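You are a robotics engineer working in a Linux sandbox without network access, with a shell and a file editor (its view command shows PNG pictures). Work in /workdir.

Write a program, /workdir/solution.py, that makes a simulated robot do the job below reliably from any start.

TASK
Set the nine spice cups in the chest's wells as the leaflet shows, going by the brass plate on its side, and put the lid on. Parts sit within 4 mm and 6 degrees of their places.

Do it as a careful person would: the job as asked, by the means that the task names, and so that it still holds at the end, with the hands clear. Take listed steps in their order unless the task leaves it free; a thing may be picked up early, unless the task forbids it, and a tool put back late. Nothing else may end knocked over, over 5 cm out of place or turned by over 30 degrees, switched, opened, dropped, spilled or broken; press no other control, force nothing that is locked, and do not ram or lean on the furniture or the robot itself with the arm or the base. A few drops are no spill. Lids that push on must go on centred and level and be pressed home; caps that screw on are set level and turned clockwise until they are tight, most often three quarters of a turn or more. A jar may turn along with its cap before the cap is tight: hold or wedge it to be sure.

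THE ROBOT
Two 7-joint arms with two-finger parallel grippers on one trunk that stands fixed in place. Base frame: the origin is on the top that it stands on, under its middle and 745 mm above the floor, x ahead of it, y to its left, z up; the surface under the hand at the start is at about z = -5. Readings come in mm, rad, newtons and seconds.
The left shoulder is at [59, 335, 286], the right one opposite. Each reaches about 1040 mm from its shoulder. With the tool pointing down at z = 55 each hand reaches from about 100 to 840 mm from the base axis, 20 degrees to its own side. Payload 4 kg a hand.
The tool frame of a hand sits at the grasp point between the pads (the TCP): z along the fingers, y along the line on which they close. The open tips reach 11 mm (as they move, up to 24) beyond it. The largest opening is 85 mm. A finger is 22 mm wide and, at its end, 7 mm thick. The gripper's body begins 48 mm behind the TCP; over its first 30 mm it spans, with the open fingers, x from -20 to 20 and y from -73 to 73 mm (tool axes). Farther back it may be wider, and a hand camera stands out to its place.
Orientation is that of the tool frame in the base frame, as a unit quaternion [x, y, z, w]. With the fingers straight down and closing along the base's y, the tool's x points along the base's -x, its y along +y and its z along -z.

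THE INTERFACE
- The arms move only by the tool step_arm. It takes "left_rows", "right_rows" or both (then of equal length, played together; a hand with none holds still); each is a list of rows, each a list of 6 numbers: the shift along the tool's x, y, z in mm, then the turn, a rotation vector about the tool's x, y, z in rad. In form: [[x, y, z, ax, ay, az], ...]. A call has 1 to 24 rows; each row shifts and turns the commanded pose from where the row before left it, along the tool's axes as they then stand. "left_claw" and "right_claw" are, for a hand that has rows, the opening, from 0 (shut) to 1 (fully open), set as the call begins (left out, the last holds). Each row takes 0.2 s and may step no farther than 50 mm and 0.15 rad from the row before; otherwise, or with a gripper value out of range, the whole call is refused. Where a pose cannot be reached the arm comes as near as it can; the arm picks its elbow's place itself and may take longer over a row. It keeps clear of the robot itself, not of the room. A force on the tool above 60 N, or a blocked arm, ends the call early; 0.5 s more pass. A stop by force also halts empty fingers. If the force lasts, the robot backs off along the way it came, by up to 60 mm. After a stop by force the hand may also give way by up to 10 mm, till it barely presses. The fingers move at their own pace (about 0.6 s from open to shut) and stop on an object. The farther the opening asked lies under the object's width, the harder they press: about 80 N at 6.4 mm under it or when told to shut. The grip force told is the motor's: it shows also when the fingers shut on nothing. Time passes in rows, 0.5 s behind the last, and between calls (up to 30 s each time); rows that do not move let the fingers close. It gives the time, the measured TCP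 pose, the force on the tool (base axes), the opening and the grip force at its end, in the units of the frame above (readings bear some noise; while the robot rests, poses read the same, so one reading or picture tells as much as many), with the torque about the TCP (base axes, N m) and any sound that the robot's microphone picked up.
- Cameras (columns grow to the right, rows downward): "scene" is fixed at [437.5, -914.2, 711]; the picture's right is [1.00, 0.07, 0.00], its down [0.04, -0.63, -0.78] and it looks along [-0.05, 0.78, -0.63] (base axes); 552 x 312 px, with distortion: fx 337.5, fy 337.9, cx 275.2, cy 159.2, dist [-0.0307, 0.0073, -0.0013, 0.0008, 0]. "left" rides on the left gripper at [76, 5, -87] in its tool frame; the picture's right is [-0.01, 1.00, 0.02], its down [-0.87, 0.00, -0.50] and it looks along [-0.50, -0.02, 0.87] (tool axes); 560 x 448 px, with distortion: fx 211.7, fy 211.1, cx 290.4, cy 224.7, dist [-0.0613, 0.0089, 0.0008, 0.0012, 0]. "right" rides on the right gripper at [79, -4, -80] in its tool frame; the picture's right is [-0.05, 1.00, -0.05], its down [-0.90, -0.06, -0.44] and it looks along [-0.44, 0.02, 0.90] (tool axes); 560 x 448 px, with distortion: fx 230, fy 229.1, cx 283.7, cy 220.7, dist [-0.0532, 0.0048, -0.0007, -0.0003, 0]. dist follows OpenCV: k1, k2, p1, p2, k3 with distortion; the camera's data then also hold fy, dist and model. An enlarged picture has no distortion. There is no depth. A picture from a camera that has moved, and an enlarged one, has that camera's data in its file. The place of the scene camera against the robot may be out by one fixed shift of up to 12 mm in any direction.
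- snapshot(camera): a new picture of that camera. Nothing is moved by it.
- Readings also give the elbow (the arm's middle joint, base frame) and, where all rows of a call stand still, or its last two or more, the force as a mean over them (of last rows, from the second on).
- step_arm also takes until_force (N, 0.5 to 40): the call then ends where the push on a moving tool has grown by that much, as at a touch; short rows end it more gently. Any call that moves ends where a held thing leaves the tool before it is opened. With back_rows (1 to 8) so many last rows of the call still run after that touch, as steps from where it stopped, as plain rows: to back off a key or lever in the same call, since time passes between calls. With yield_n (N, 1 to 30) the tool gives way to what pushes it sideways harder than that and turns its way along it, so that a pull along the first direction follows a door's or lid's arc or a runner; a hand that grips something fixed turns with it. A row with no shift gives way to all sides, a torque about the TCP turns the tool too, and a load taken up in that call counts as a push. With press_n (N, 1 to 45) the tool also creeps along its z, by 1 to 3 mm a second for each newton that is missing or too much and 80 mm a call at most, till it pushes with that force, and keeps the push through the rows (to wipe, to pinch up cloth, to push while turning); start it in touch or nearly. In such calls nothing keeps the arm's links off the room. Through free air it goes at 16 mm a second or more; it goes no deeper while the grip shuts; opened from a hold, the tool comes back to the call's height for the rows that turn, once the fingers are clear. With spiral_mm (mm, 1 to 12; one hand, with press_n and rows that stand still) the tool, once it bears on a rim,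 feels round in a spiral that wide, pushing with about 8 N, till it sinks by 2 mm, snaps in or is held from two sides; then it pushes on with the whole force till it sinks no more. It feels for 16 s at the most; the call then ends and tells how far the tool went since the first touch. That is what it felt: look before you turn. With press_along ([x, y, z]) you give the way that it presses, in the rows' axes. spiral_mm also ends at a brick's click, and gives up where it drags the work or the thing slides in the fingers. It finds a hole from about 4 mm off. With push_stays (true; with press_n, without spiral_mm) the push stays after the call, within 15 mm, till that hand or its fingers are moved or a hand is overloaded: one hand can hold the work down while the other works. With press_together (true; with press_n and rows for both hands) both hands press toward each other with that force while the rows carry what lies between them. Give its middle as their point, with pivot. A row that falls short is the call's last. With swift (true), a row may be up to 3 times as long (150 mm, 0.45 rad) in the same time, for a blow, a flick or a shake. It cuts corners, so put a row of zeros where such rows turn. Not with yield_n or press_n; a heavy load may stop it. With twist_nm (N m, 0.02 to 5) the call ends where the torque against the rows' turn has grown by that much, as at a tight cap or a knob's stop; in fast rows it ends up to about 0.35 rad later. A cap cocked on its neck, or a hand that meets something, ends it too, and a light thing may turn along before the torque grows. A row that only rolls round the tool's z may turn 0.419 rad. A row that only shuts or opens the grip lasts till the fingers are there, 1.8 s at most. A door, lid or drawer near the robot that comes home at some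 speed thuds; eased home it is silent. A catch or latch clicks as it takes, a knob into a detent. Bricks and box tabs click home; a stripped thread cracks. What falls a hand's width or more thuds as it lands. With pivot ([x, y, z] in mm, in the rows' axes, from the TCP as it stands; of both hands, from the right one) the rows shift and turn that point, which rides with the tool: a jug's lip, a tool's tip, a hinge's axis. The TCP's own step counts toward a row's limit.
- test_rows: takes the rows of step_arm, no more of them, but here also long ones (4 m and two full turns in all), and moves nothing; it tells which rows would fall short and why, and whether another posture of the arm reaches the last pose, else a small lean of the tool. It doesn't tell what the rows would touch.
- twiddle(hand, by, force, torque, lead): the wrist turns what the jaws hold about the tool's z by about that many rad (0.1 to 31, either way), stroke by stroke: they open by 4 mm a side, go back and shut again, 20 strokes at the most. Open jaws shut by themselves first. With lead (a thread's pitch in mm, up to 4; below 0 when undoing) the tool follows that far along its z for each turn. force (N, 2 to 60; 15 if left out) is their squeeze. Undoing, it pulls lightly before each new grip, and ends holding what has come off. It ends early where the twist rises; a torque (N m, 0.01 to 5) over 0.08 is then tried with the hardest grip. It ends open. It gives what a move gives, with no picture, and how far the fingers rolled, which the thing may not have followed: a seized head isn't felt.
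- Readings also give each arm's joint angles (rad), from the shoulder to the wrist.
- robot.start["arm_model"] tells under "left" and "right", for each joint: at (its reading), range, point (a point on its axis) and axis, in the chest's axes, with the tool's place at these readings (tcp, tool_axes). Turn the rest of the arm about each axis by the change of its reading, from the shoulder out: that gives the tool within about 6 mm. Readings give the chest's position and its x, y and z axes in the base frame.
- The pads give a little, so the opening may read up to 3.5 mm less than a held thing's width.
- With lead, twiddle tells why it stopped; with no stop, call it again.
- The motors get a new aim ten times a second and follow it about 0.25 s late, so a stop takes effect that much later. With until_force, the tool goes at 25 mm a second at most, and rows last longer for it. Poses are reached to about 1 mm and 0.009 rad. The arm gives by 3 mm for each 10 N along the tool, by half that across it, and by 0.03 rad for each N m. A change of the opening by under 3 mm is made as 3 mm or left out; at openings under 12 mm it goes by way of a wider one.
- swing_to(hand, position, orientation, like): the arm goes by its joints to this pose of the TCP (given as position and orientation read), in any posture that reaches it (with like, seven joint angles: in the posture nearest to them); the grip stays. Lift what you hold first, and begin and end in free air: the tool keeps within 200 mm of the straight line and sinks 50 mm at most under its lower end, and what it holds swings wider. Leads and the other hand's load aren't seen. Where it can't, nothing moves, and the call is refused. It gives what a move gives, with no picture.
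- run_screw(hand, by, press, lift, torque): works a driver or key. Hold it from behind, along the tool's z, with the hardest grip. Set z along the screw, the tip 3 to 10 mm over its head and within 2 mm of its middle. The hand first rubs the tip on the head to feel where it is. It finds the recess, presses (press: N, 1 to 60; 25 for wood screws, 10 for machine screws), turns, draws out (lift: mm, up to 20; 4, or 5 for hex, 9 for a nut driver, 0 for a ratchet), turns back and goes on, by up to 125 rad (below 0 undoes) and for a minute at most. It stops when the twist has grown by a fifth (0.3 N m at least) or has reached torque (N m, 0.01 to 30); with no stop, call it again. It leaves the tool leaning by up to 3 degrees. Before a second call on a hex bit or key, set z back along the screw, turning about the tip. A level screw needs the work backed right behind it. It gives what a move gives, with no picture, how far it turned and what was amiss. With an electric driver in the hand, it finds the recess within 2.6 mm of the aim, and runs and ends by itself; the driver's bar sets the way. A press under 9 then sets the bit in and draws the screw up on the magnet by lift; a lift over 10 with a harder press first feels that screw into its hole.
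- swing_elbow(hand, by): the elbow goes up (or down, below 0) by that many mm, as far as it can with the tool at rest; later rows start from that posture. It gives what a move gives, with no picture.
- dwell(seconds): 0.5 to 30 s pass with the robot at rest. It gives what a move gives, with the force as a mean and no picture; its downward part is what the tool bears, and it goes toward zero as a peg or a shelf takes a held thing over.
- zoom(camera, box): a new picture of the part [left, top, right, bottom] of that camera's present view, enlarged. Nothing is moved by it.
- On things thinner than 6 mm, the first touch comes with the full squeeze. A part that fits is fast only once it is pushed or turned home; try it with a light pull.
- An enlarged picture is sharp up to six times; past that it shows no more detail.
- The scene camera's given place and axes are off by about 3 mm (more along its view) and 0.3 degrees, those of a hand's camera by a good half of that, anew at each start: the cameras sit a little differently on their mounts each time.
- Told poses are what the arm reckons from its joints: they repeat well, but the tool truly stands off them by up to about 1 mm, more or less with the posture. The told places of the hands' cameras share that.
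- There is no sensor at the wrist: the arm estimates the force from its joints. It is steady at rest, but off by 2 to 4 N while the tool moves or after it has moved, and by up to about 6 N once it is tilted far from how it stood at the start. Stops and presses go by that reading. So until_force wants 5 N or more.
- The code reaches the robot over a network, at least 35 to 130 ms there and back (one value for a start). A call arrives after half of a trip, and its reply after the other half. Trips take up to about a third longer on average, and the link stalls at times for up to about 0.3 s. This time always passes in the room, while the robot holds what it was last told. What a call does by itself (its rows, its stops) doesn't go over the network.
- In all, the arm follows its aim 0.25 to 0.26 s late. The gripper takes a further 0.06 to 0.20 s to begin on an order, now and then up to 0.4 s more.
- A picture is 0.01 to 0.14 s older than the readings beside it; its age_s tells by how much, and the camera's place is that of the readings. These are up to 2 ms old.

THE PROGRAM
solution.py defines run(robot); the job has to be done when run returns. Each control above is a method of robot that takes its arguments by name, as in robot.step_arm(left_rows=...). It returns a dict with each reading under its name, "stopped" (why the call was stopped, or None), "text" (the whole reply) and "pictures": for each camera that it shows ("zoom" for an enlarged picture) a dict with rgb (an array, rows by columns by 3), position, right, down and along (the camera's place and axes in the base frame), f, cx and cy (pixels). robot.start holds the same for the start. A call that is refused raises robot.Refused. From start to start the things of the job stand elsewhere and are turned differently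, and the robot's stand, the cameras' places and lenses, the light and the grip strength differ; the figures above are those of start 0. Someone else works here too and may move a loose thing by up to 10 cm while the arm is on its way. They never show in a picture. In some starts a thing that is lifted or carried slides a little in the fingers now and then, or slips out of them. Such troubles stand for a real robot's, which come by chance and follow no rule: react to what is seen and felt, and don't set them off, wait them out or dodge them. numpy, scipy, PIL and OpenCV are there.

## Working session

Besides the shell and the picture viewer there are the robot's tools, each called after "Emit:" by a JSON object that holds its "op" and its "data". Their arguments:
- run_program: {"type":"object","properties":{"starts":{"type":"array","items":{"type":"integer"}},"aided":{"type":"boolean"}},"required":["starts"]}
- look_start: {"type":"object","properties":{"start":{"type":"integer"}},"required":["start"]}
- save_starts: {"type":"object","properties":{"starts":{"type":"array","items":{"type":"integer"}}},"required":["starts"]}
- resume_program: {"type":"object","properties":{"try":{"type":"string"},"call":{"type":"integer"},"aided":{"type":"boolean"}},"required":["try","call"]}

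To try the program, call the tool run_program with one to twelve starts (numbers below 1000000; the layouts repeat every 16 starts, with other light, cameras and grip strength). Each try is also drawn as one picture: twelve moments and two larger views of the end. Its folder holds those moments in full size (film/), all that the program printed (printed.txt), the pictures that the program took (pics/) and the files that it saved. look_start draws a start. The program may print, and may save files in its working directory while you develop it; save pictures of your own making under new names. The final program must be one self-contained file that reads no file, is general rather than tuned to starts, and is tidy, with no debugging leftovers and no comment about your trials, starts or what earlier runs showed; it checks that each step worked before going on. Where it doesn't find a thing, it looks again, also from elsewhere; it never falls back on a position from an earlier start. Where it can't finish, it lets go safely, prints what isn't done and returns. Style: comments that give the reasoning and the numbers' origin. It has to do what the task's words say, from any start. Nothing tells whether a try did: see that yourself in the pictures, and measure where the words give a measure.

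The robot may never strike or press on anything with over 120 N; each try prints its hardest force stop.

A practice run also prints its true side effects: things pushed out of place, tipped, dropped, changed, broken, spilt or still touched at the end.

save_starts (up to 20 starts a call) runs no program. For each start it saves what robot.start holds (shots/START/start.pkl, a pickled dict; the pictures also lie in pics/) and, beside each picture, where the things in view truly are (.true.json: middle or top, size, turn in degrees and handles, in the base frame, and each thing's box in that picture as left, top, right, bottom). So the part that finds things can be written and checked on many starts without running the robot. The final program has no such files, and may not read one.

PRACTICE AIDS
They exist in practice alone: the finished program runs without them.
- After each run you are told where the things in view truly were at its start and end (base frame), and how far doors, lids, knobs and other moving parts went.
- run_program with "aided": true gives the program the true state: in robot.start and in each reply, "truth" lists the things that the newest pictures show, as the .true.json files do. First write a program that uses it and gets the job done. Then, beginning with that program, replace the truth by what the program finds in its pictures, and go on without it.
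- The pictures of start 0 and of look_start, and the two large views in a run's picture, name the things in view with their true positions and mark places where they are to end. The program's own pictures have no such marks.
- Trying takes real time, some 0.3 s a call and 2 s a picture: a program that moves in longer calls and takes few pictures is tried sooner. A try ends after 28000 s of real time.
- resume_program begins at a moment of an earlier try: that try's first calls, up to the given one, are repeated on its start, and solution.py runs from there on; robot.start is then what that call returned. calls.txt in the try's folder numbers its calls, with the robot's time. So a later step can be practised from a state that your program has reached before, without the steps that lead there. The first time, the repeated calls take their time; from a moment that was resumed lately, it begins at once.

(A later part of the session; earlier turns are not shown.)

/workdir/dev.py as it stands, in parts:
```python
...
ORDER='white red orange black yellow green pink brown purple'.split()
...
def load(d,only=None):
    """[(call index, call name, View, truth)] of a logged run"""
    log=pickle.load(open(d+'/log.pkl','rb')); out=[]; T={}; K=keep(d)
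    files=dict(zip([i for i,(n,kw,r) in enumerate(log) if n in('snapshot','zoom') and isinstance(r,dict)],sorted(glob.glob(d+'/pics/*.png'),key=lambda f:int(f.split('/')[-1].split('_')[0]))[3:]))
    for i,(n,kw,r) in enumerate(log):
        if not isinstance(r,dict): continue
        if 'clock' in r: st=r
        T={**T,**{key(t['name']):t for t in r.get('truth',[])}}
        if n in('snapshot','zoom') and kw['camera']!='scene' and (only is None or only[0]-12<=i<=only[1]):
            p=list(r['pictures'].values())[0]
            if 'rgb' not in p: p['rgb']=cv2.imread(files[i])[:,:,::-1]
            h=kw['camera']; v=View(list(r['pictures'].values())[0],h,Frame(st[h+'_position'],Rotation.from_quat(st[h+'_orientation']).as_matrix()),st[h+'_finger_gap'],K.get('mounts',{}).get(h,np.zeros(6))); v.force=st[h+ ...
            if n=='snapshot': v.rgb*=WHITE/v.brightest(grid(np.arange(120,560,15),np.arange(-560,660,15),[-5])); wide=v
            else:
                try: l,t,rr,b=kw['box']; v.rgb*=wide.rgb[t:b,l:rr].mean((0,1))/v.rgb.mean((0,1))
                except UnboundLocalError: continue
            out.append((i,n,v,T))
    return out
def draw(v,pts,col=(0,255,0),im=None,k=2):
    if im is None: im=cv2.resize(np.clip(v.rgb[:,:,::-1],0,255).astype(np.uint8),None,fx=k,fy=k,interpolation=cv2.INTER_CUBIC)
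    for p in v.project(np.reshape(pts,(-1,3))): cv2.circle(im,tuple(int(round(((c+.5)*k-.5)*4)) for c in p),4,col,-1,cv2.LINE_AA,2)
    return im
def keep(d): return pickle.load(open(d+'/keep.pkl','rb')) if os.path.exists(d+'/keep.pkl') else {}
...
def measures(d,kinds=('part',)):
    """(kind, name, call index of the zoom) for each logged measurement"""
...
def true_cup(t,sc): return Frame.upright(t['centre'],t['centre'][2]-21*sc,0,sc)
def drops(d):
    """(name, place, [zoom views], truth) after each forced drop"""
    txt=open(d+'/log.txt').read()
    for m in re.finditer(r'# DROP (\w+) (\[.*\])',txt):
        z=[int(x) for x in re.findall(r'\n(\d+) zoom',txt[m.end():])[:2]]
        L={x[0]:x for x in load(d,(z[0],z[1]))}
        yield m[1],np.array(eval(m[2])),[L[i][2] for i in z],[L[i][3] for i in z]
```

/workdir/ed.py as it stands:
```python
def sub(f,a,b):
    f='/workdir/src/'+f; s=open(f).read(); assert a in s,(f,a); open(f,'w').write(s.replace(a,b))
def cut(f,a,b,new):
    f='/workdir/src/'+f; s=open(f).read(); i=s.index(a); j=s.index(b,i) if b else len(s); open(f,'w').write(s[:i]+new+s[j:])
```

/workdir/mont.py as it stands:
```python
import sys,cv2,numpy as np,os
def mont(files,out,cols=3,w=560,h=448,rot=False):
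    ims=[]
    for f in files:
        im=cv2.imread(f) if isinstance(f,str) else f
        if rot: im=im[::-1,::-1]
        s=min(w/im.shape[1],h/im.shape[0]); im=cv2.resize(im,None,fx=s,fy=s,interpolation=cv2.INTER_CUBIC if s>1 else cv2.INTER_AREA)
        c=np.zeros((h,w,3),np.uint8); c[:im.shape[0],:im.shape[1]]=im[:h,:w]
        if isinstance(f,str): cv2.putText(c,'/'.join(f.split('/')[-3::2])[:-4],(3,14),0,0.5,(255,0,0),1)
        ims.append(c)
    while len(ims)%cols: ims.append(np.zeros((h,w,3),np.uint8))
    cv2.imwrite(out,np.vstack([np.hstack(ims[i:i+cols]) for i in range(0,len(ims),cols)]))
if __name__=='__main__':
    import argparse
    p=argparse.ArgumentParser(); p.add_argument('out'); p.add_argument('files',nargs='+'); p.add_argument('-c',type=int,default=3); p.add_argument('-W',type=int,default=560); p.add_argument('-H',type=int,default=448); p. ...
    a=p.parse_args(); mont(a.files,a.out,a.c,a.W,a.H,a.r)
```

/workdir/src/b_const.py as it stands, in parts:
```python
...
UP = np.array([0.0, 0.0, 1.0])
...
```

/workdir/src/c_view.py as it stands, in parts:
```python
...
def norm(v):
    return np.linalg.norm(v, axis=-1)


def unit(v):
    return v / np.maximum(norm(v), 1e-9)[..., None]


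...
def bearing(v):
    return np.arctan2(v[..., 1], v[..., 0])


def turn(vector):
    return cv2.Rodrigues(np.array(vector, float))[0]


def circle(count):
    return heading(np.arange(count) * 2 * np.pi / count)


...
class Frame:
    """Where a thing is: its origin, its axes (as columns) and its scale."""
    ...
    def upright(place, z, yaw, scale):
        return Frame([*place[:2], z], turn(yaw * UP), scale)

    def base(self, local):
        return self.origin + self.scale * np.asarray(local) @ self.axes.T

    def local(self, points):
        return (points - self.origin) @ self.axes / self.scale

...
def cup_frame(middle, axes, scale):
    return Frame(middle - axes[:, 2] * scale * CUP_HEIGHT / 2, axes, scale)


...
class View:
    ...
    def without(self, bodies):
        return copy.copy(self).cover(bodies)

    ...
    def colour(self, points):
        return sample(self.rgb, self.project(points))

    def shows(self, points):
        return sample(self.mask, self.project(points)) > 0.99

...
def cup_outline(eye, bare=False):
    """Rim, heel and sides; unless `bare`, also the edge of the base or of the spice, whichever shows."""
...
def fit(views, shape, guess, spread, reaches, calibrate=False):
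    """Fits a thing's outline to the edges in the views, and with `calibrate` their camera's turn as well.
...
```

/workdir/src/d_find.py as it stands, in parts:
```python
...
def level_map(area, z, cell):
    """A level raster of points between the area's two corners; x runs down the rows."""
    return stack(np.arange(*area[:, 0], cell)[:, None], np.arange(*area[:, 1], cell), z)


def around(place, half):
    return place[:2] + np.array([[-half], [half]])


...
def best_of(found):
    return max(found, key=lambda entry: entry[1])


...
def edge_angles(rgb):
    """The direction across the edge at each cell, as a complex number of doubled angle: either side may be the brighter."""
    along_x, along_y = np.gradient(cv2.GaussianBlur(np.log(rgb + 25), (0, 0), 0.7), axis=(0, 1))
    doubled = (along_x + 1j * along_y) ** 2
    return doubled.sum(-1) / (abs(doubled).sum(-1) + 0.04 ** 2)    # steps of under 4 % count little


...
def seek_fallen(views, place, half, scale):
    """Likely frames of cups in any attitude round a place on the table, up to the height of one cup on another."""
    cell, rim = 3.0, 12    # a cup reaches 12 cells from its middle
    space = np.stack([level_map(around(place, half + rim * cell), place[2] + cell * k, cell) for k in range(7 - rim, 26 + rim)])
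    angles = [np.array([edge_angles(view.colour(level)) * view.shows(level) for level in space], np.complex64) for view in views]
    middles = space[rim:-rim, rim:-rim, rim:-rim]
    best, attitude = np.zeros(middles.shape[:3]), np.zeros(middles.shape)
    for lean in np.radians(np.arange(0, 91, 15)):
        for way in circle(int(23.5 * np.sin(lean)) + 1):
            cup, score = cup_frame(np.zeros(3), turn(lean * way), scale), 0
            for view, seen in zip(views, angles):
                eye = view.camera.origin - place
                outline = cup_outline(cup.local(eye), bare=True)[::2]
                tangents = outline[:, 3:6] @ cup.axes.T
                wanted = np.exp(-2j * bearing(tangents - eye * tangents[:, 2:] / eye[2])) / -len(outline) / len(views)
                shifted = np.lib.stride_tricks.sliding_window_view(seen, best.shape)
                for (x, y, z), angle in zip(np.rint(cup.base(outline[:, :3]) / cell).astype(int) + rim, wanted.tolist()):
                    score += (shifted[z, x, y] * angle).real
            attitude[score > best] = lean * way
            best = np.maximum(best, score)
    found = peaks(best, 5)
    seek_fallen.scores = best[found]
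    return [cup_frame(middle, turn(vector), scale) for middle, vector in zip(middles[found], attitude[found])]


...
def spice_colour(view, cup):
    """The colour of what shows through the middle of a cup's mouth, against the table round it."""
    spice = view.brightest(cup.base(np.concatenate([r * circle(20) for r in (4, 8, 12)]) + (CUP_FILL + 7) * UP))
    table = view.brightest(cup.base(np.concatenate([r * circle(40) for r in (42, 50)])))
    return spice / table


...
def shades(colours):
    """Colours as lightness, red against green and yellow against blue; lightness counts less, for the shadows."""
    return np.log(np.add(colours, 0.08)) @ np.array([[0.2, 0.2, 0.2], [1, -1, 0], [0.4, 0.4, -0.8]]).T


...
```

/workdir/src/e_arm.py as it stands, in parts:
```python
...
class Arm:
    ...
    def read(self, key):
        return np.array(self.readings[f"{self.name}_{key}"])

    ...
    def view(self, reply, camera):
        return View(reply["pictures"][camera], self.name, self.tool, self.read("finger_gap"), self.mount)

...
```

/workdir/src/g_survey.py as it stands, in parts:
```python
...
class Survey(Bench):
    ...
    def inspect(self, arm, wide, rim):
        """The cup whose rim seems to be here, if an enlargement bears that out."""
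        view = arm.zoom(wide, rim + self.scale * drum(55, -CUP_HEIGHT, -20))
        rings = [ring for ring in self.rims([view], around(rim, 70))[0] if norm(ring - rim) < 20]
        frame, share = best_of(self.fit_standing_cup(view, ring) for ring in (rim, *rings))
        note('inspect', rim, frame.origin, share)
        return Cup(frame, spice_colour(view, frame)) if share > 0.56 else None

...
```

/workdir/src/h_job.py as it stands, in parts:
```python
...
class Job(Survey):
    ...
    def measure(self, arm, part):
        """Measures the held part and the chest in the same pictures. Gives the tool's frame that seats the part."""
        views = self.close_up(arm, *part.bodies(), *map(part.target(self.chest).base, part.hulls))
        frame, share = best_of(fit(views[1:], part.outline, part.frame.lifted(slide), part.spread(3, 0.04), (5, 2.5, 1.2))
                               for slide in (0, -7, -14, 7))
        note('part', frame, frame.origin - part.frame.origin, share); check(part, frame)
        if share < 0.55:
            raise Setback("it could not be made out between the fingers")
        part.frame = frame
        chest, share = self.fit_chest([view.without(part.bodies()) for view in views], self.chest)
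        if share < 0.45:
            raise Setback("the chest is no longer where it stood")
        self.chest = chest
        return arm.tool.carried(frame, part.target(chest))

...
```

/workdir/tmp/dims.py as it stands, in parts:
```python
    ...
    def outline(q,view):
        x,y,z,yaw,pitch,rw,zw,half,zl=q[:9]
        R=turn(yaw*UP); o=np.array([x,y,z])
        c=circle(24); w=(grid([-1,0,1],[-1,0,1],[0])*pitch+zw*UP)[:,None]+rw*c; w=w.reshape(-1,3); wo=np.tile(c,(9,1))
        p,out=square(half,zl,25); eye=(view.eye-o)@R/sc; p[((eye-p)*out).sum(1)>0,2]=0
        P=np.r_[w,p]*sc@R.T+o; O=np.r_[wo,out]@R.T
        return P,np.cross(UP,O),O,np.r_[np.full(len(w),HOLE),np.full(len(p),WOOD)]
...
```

```bash
cd /workdir && sed -i 's/if share > 0.56 else None/if share > 0.5 else None/' src/g_survey.py && sed -i 's/if share < 0.45:/if share < 0.55:/' src/h_job.py && cat > tmp/fal.py <<'EOF'
from dev import *
def scene(T,K,name):
    sc=K['scale']; C=T['chest']; chest=Frame.upright(C['centre'],C['foot_top_z'][0],np.radians(C['yaw']),sc)
    Ld=T['lid']; lid=Frame.upright(Ld['centre'],C['foot_top_z'][0],np.radians(Ld['yaw']),sc)
    cups=[true_cup(T[n],sc) for n in ORDER if n!=name and T[n]['tilt']<4]
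    return chest,lid,cups
def unexplained(view,things):
    bands=[]
    for frame,shape in things:
        o=shape(frame.local(view.camera.origin))
        bands+=list(frame.base(o[:,None,:3]+o[:,None,3:6]*np.array([4,4,-4,-4])[:,None]+o[:,None,6:9]*np.array([2,-2,2,-2])[:,None]))
    return view.without(bands)
EOF
cat > tmp/t.py <<'EOF'
exec(open('tmp/fal.py').read())
ims=[]; res=[]
for d in sorted(glob.glob('runs/011_start1[456]')):
    K=keep(d)
    for name,place,views,Ts in drops(d):
        T=Ts[-1]; t=T[name]; sc=K['scale']; chest,lid,cups=scene(T,K,name)
        things=[(chest,chest_outline),(lid,lid_outline)]+[(c,cup_outline) for c in cups]
        t0=time.time(); vs=[unexplained(v,things) for v in views]
        found=seek_fallen(vs,np.r_[place[:2],chest.origin[2]],130,sc); S=seek_fallen.scores
        ok=[i for i,f in enumerate(found) if all(norm(f.base(21*UP)-c.base(21*UP))>38*sc for c in cups)][:12]
        t1=time.time(); R=[]
        for i in ok:
            f,s=fit(vs,lambda e:cup_outline(e,True),found[i],[4,4,4,.2,.2,0,0],(6,3,1.5))
            vis=np.mean([v.shows(f.base(cup_outline(f.local(v.camera.origin),True)[:,:3])).mean() for v in vs])
            R.append((s*vis,s,i,S[i],norm(f.base(21*UP)-t['centre']),np.degrees(f.lean),f))
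        R.sort(key=lambda r:-r[0])
        print(d[-2:],name,t['tilt'],round(t['centre'][2]-chest.origin[2]),'moved',round(norm(np.subtract(t['centre'],Ts[0][name]['centre']))),'off',round(norm(place[:2]-t['centre'][:2])),f'{t1-t0:.1f}s {time.time()-t1:.1f}s',' | '.join('%.2f %.2f #%d %.2f e%.0f L%.0f'%r[:6] for r in R[:3]))
        f=R[0][-1]
        ims+=[draw(v,f.base(cup_outline(f.local(v.camera.origin),True)[:,:3]),k=1) for v in views]
mont.mont(ims[:18],'tmp/a.png',6,330,264); mont.mont(ims[18:],'tmp/b.png',6,330,264)
EOF
python3 - < tmp/t.py
```

```text
14 black 75 47 moved 0 off 38 3.0s 0.8s 0.49 0.59 #6 0.48 e12 L31 | 0.46 0.58 #12 0.45 e18 L31 | 0.46 0.58 #3 0.48 e12 L32
14 green 0 75 moved 0 off 9 2.7s 0.5s 0.74 0.96 #0 0.55 e2 L0 | 0.56 0.70 #2 0.50 e8 L16 | 0.50 0.55 #18 0.42 e104 L75
14 pink 90 28 moved 0 off 114 2.5s 0.6s 0.65 0.65 #5 0.41 e6 L7 | 0.52 0.52 #4 0.42 e17 L89 | 0.47 0.49 #2 0.49 e19 L40
14 brown 31 41 moved 0 off 25 2.6s 0.6s 0.67 0.81 #0 0.75 e65 L3 | 0.51 0.64 #8 0.48 e11 L9 | 0.47 0.59 #4 0.51 e6 L3
15 black 0 46 moved 0 off 11 2.9s 0.7s 0.60 0.91 #4 0.44 e2 L1 | 0.36 0.44 #13 0.43 e139 L38 | 0.32 0.41 #2 0.48 e17 L32
15 yellow 90 24 moved 0 off 43 2.4s 0.7s 0.62 0.67 #8 0.46 e10 L21 | 0.54 0.57 #5 0.54 e9 L10 | 0.41 0.45 #15 0.40 e39 L5
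15 green 29 54 moved 0 off 6 2.6s 0.5s 0.43 0.52 #9 0.44 e11 L16 | 0.41 0.51 #11 0.43 e28 L43 | 0.37 0.65 #10 0.44 e14 L20
15 pink 180 20 moved 0 off 104 2.6s 0.6s 0.89 0.89 #0 0.84 e11 L34 | 0.86 0.86 #4 0.81 e9 L33 | 0.81 0.81 #3 0.83 e35 L4
15 brown 33 35 moved 0 off 30 2.4s 0.6s 0.51 0.63 #6 0.50 e12 L8 | 0.48 0.71 #13 0.46 e70 L15 | 0.42 0.59 #8 0.48 e69 L31
15 purple 0 20 moved 0 off 17 2.7s 0.6s 0.96 0.96 #2 0.76 e87 L12 | 0.92 0.92 #1 0.83 e4 L12 | 0.86 0.86 #0 0.90 e3 L7
16 black 0 48 moved 0 off 21 2.4s 0.7s 0.75 0.91 #0 0.66 e1 L0 | 0.70 0.86 #4 0.52 e2 L1 | 0.34 0.42 #12 0.46 e21 L45
16 green 90 52 moved 0 off 43 2.4s 0.6s 0.51 0.63 #0 0.64 e17 L6 | 0.29 0.56 #16 0.41 e107 L12 | 0.29 0.37 #3 0.52 e13 L12
16 pink 0 21 moved 0 off 38 2.5s 0.6s 0.71 0.75 #0 0.70 e12 L6 | 0.66 0.69 #4 0.69 e11 L18 | 0.61 0.64 #7 0.60 e37 L12
16 brown 0 48 moved 0 off 1 3.3s 0.6s 0.61 0.95 #0 0.60 e68 L48 | 0.61 0.69 #13 0.46 e18 L31 | 0.61 0.96 #1 0.57 e68 L48
16 purple 90 25 moved 0 off 166 2.3s 0.6s 0.61 0.66 #17 0.38 e50 L59 | 0.54 0.72 #13 0.40 e70 L79 | 0.53 0.63 #14 0.39 e33 L15
```

View /workdir/tmp/a.png

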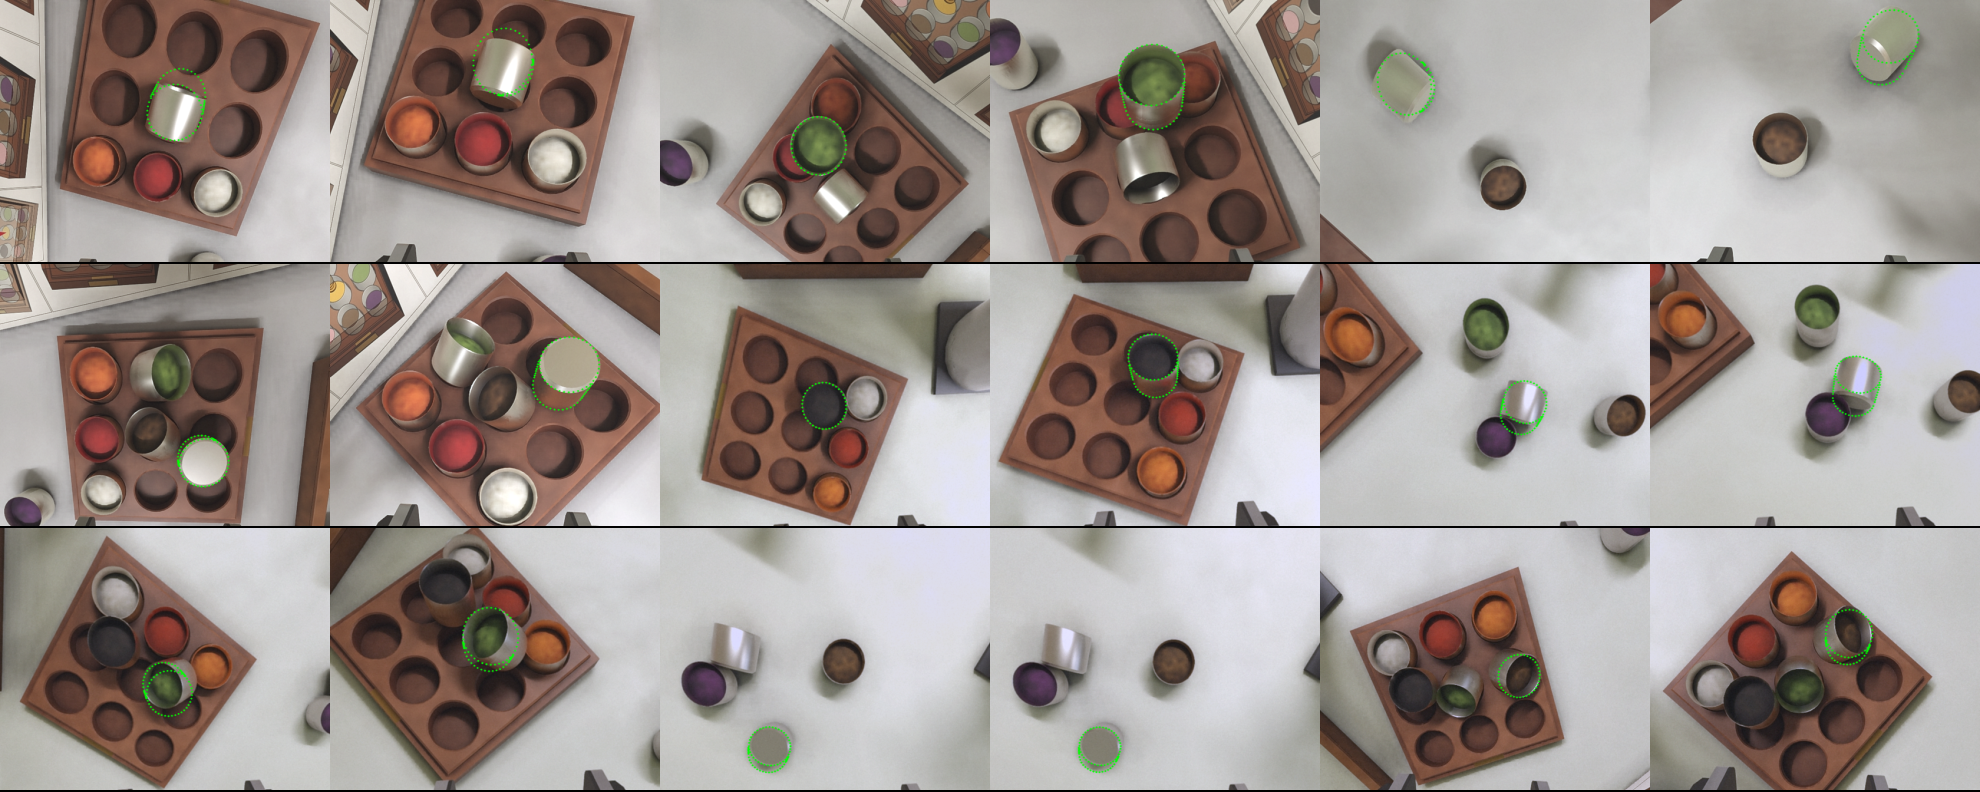

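```bash
cd /workdir && cat > tmp/t.py <<'EOF'
exec(open('tmp/fal.py').read())
out=[]; ims=[]
for d in sorted(glob.glob('runs/011_start1[456]')):
    K=keep(d)
    for name,place,views,Ts in drops(d):
        T=Ts[-1]; t=T[name]; sc=K['scale']
        if t['tilt']<4: continue
        f,s=best_of(fit(views,lambda e:cup_outline(e,True),cup_frame(np.array(t['centre']),turn(np.radians(t['tilt'])*w),sc),[1,1,1,.1,.1,0,0],(4,2,1.5)) for w in circle(24))
        sco=[]
        for v in views:
            o=cup_outline(f.local(v.camera.origin),True); P=f.base(o[:,:3]); tg=o[:,3:6]@f.axes.T; eye=v.camera.origin-f.origin; a=[]
            for p,g in zip(P,tg):
                A=edge_angles(v.colour(level_map(around(p,15)+[[0],[1]],p[2],3.)))[5,5]
                a.append(-(A*np.exp(-2j*bearing(g-eye*g[2]/eye[2]))).real)
            sco.append(np.mean(a))
        print(d[-2:],name,t['tilt'],round(s,2),np.round(sco,2),f.axes[:,2])
        ims+=[draw(v,f.base(cup_outline(f.local(v.camera.origin),True)[:,:3]),k=1) for v in views]
mont.mont(ims[:18],'tmp/a.png',6,330,264)
EOF
python3 - < tmp/t.py
```

```text
14 black 75 0.86 [0.56 0.56] [-0.02 -0.98  0.22]
14 pink 90 0.92 [0.49 0.51] [-0.92 -0.38  0.04]
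14 brown 31 0.94 [0.57 0.59] [0.32 0.4  0.86]
15 yellow 90 0.9 [0.54 0.42] [-0.98 -0.21 -0.01]
15 green 29 0.99 [0.7  0.73] [ 0.28 -0.4   0.87]
15 pink 180 0.87 [0.63 0.62] [-0.03  0.01 -1.  ]
15 brown 33 0.96 [0.39 0.58] [0.48 0.22 0.85]
16 green 90 0.89 [0.51 0.56] [1.   0.06 0.05]
16 purple 90 0.91 [0.4  0.33] [-0.14  0.99 -0.02]
```

View /workdir/tmp/a.png

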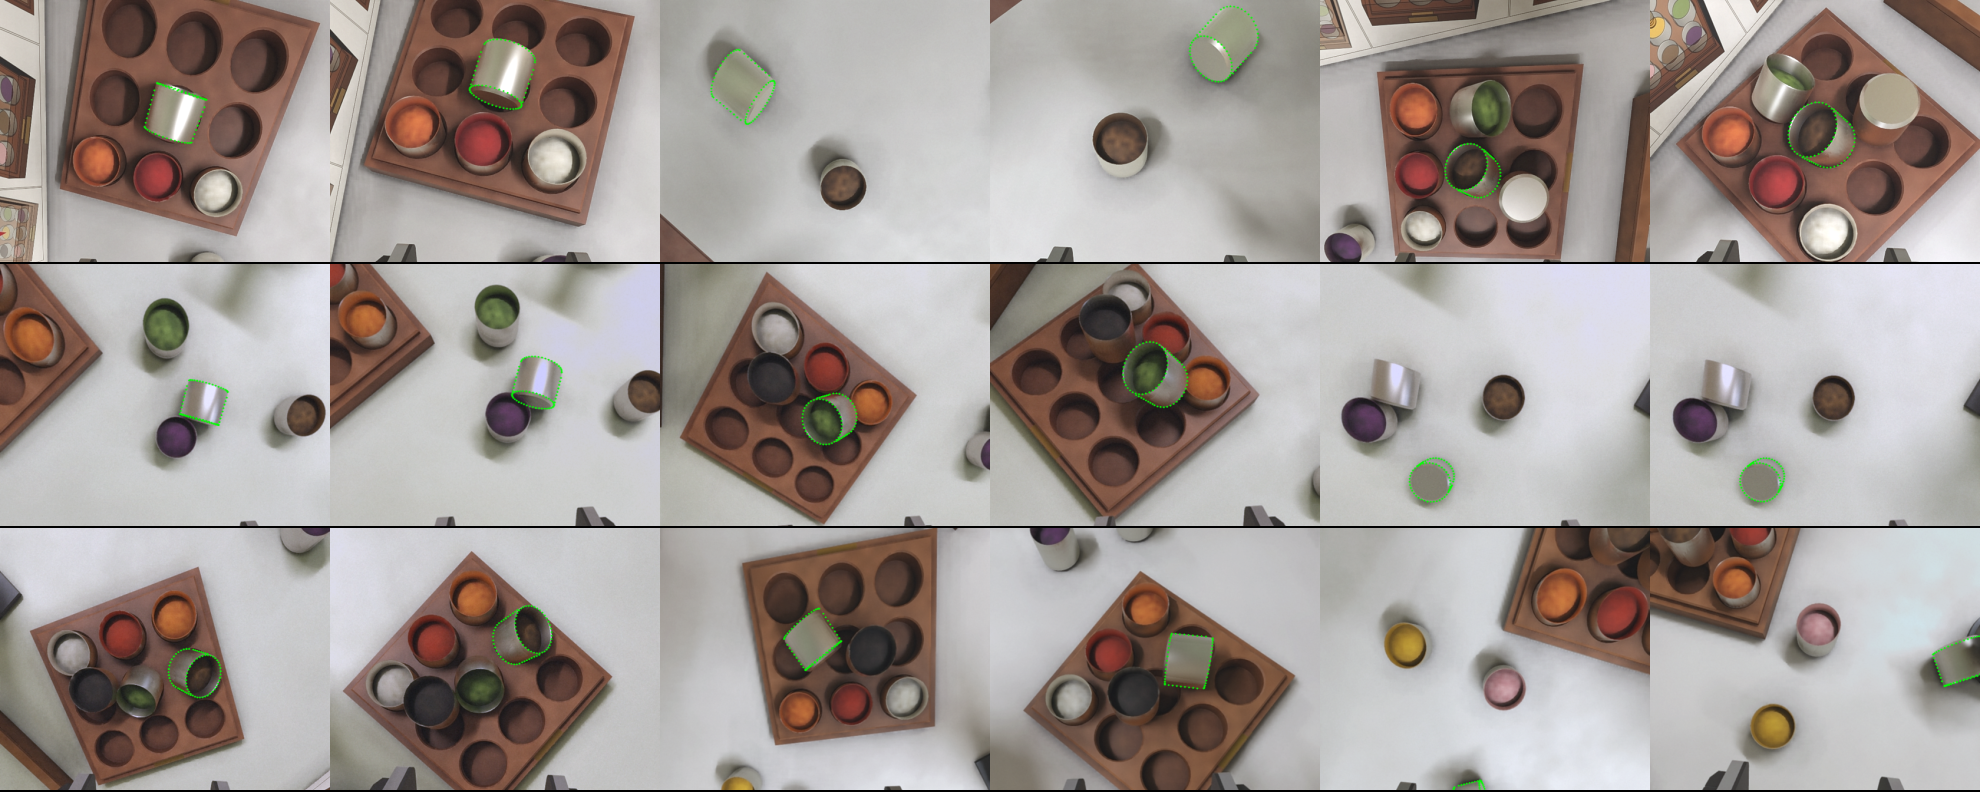

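```bash
cd /workdir && cat > tmp/t.py <<'EOF'
from ed import *
cut('d_find.py','''                tangents = outline[:, 3:6] @ cup.axes.T''','''                shifted =''','''                tangents = outline[:, 3:6] @ cup.axes.T
                # An outline that runs along the line of sight shows little.
                weights = norm(np.cross(tangents, unit(eye))) ** 4
                wanted = -np.exp(-2j * bearing(tangents - eye * tangents[:, 2:] / eye[2])) * weights / weights.sum() / len(views)
''')
EOF
python3 - < tmp/t.py; cat > tmp/fal2.py <<'EOF'
exec(open('tmp/fal.py').read())
ims=[]; res=[]
for d in sorted(glob.glob('runs/011_start1[456]')):
    K=keep(d)
    for name,place,views,Ts in drops(d):
        T=Ts[-1]; t=T[name]; sc=K['scale']; chest,lid,cups=scene(T,K,name)
        things=[(chest,chest_outline),(lid,lid_outline)]+[(c,cup_outline) for c in cups]
        t0=time.time(); vs=[unexplained(v,things) for v in views] if MASK else views
        found=seek_fallen(vs,np.r_[place[:2],chest.origin[2]],130,sc); S=seek_fallen.scores
        ok=[i for i,f in enumerate(found) if all(norm(f.base(21*UP)-T[n]['centre'])>38*sc for n in ORDER if n!=name)][:12]
        t1=time.time(); R=[]
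        for i in ok:
            f,s=fit(views,lambda e:cup_outline(e,True),found[i],[4,4,4,.2,.2,0,0],(6,3,1.5))
            vis=np.mean([v.shows(f.base(cup_outline(f.local(v.camera.origin),True)[:,:3])).mean() for v in vs])
            R.append((s*vis**.5,s,i,S[i],norm(f.base(21*UP)-t['centre']),np.degrees(f.lean),f))
        R.sort(key=lambda r:-r[0])
        print(d[-2:],name,t['tilt'],round(t['centre'][2]-chest.origin[2]),' | '.join('%.2f %.2f #%d %.2f e%.0f L%.0f'%r[:6] for r in R[:3]))
EOF
(echo MASK=1; cat tmp/fal2.py) | python3 - > tmp/o1 & (echo MASK=0; cat tmp/fal2.py) | python3 - > tmp/o0; wait; cat tmp/o1; echo; cat tmp/o0
```

```text
14 black 75 47 0.53 0.62 #0 0.62 e12 L80 | 0.47 0.54 #6 0.49 e25 L60 | 0.46 0.66 #13 0.46 e108 L27
14 green 0 75 0.67 0.76 #0 0.58 e4 L8 | 0.54 0.59 #8 0.50 e99 L75 | 0.53 0.58 #1 0.53 e99 L75
14 pink 90 28 0.74 0.74 #1 0.54 e6 L81 | 0.52 0.52 #2 0.53 e17 L89 | 0.49 0.50 #3 0.45 e27 L93
14 brown 31 41 0.75 0.94 #5 0.54 e2 L32 | 0.72 0.92 #2 0.57 e2 L32 | 0.52 0.58 #6 0.54 e26 L20
15 black 0 46 0.76 0.92 #9 0.49 e2 L0 | 0.46 0.56 #14 0.47 e16 L36 | 0.46 0.50 #2 0.51 e16 L32
15 yellow 90 24 0.60 0.63 #4 0.61 e5 L75 | 0.57 0.64 #7 0.55 e14 L88 | 0.52 0.55 #11 0.46 e54 L76
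15 green 29 54 0.48 0.54 #4 0.49 e62 L100 | 0.43 0.48 #7 0.49 e31 L38 | 0.39 0.48 #10 0.49 e101 L20
15 pink 180 20 0.84 0.84 #2 0.82 e10 L33 | 0.82 0.90 #11 0.65 e112 L91 | 0.73 0.73 #1 0.84 e47 L23
15 brown 33 35 0.59 0.64 #7 0.54 e15 L18 | 0.48 0.54 #6 0.55 e6 L92 | 0.47 0.58 #11 0.51 e15 L66
15 purple 0 20 0.86 0.86 #2 0.90 e3 L7 | 0.83 0.83 #1 0.94 e5 L17 | 0.82 0.82 #0 0.94 e5 L19
16 black 0 48 0.84 0.93 #2 0.56 e1 L0 | 0.83 0.92 #0 0.66 e1 L1 | 0.47 0.59 #12 0.51 e90 L15
16 green 90 52 0.75 0.86 #0 0.72 e1 L87 | 0.46 0.57 #6 0.51 e20 L37 | 0.43 0.84 #12 0.47 e121 L25
16 pink 0 21 0.88 0.91 #3 0.71 e5 L3 | 0.75 0.78 #1 0.72 e10 L5 | 0.71 0.77 #5 0.61 e42 L96
16 brown 0 48 0.52 0.55 #6 0.52 e88 L75 | 0.51 0.59 #20 0.47 e23 L90 | 0.50 0.56 #4 0.54 e3 L87
16 purple 90 25 0.64 0.66 #5 0.50 e50 L59 | 0.63 0.72 #13 0.43 e70 L79 | 0.59 0.65 #18 0.40 e69 L77

14 black 75 47 0.86 0.86 #5 0.79 e2 L77 | 0.65 0.65 #11 0.68 e78 L18 | 0.62 0.62 #14 0.66 e77 L21
14 green 0 75 0.96 0.96 #6 0.74 e2 L0 | 0.76 0.76 #7 0.72 e16 L15 | 0.74 0.76 #2 0.77 e152 L18
14 pink 90 28 0.74 0.74 #4 0.54 e6 L81 | 0.55 0.55 #3 0.54 e159 L59 | 0.52 0.52 #5 0.53 e17 L89
14 brown 31 41 0.70 0.70 #2 0.85 e79 L20 | 0.69 0.69 #9 0.71 e9 L21 | 0.66 0.66 #5 0.74 e104 L29
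15 black 0 46 0.92 0.92 #9 0.67 e2 L0 | 0.74 0.74 #6 0.75 e106 L16 | 0.70 0.70 #3 0.78 e135 L20
15 yellow 90 24 0.63 0.63 #10 0.61 e5 L75 | 0.61 0.61 #11 0.57 e71 L9 | 0.57 0.59 #14 0.53 e171 L19
15 green 29 54 0.99 0.99 #4 0.74 e0 L29 | 0.70 0.70 #1 0.78 e99 L26 | 0.63 0.63 #0 0.84 e97 L16
15 pink 180 20 0.85 0.85 #5 0.84 e97 L25 | 0.84 0.84 #7 0.82 e10 L33 | 0.73 0.73 #6 0.84 e47 L23
15 brown 33 35 0.96 0.96 #13 0.65 e1 L32 | 0.82 0.84 #3 0.86 e142 L19 | 0.78 0.78 #4 0.81 e64 L17
15 purple 0 20 0.86 0.86 #2 0.90 e3 L7 | 0.83 0.83 #1 0.94 e5 L17 | 0.82 0.82 #0 0.94 e5 L19
16 black 0 48 0.92 0.92 #6 0.75 e1 L1 | 0.79 0.79 #3 0.80 e95 L17 | 0.70 0.70 #5 0.78 e118 L18
16 green 90 52 0.88 0.88 #0 0.84 e2 L89 | 0.73 0.82 #8 0.68 e120 L20 | 0.64 0.64 #2 0.80 e66 L14
16 pink 0 21 0.91 0.91 #3 0.77 e5 L3 | 0.78 0.78 #5 0.74 e10 L5 | 0.66 0.66 #6 0.73 e16 L16
16 brown 0 48 0.76 0.76 #14 0.61 e110 L4 | 0.76 0.76 #3 0.82 e78 L16 | 0.70 0.70 #6 0.76 e71 L18
16 purple 90 25 0.67 0.67 #9 0.51 e256 L17 | 0.65 0.74 #13 0.49 e275 L21 | 0.64 0.66 #11 0.50 e50 L59
```

```bash
cd /workdir && cat > tmp/t.py <<'EOF'
from dev import *
R={'steep':[],'hover':[]}
for d in sorted(glob.glob('runs/01[0-2]_*')):
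    K=keep(d)
    if len(K.get('cups',[]))<9: continue
    ref=shades([c[1] for c in K['cups']]); sc=K['scale']; L=load(d); hov={k:n for _,n,k in measures(d,('hover',))}
    for i,n,v,T in L:
        for j,name in enumerate(ORDER):
            if name not in T or T[name]['tilt']>1 or T[name]['centre'][2]-K['table']>24*sc: continue
            f=true_cup(T[name],sc); e=v.camera.origin-f.origin
            if hov.get(i)==name: kind='hover'
            elif n=='snapshot' and unit(e)[2]>.85 and 250<norm(e)<480 and v.shows(f.base(55*circle(8))).all(): kind='steep'
            else: continue
            D=norm(ref-shades(spice_colour(v,f))); o=np.argsort(D); other=o[o!=j][0]
            R[kind].append((round(D[other]-D[j],2),round(D[j],2),name,ORDER[other],d[-2:],v.hand[0]))
for k,r in R.items():
    print(k,len(r),np.percentile([x[1] for x in r],[50,90,99])); print(str(sorted(r)[:10]).replace('np.float64',''))
print(ref)
EOF
python3 - < tmp/t.py
```

```text
steep 270 [0.04 0.1  0.17]
[((0.11), (0.18), 'red', 'orange', '24', 'r'), ((0.13), (0.16), 'yellow', 'orange', '12', 'l'), ((0.14), (0.13), 'pink', 'brown', '23', 'l'), ((0.16), (0.06), 'pink', 'white', '16', 'l'), ((0.16), (0.1), 'yellow', 'orange', '23', 'l'), ((0.16), (0.15), 'yellow', 'orange', '10', 'l'), ((0.17), (0.05), 'pink', 'white', '16', 'l'), ((0.17), (0.05), 'pink', 'white', '16', 'r'), ((0.17), (0.06), 'orange', 'yellow', '23', 'l'), ((0.17), (0.06), 'orange', 'yellow', '23', 'l')]
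hover 116 [0.02 0.06 0.12]
[((-0.1), (0.2), 'pink', 'white', '19', 'l'), ((0.16), (0.12), 'pink', 'brown', '18', 'l'), ((0.18), (0.05), 'white', 'pink', '13', 'r'), ((0.18), (0.06), 'pink', 'white', '13', 'l'), ((0.18), (0.07), 'pink', 'white', '18', 'l'), ((0.19), (0.03), 'pink', 'white', '21', 'l'), ((0.19), (0.1), 'yellow', 'orange', '13', 'r'), ((0.2), (0.03), 'pink', 'white', '21', 'l'), ((0.2), (0.03), 'pink', 'white', '21', 'l'), ((0.21), (0.02), 'white', 'pink', '12', 'l')]
[[ 0.05  0.02  0.03]
 [-0.38  0.93  0.34]
 [-0.25  0.64  0.59]
 [-0.56  0.04  0.  ]
 [-0.21  0.27  0.83]
 [-0.3  -0.16  0.4 ]
 [-0.03  0.29  0.06]
 [-0.42  0.28  0.29]
 [-0.41  0.32 -0.2 ]]
```

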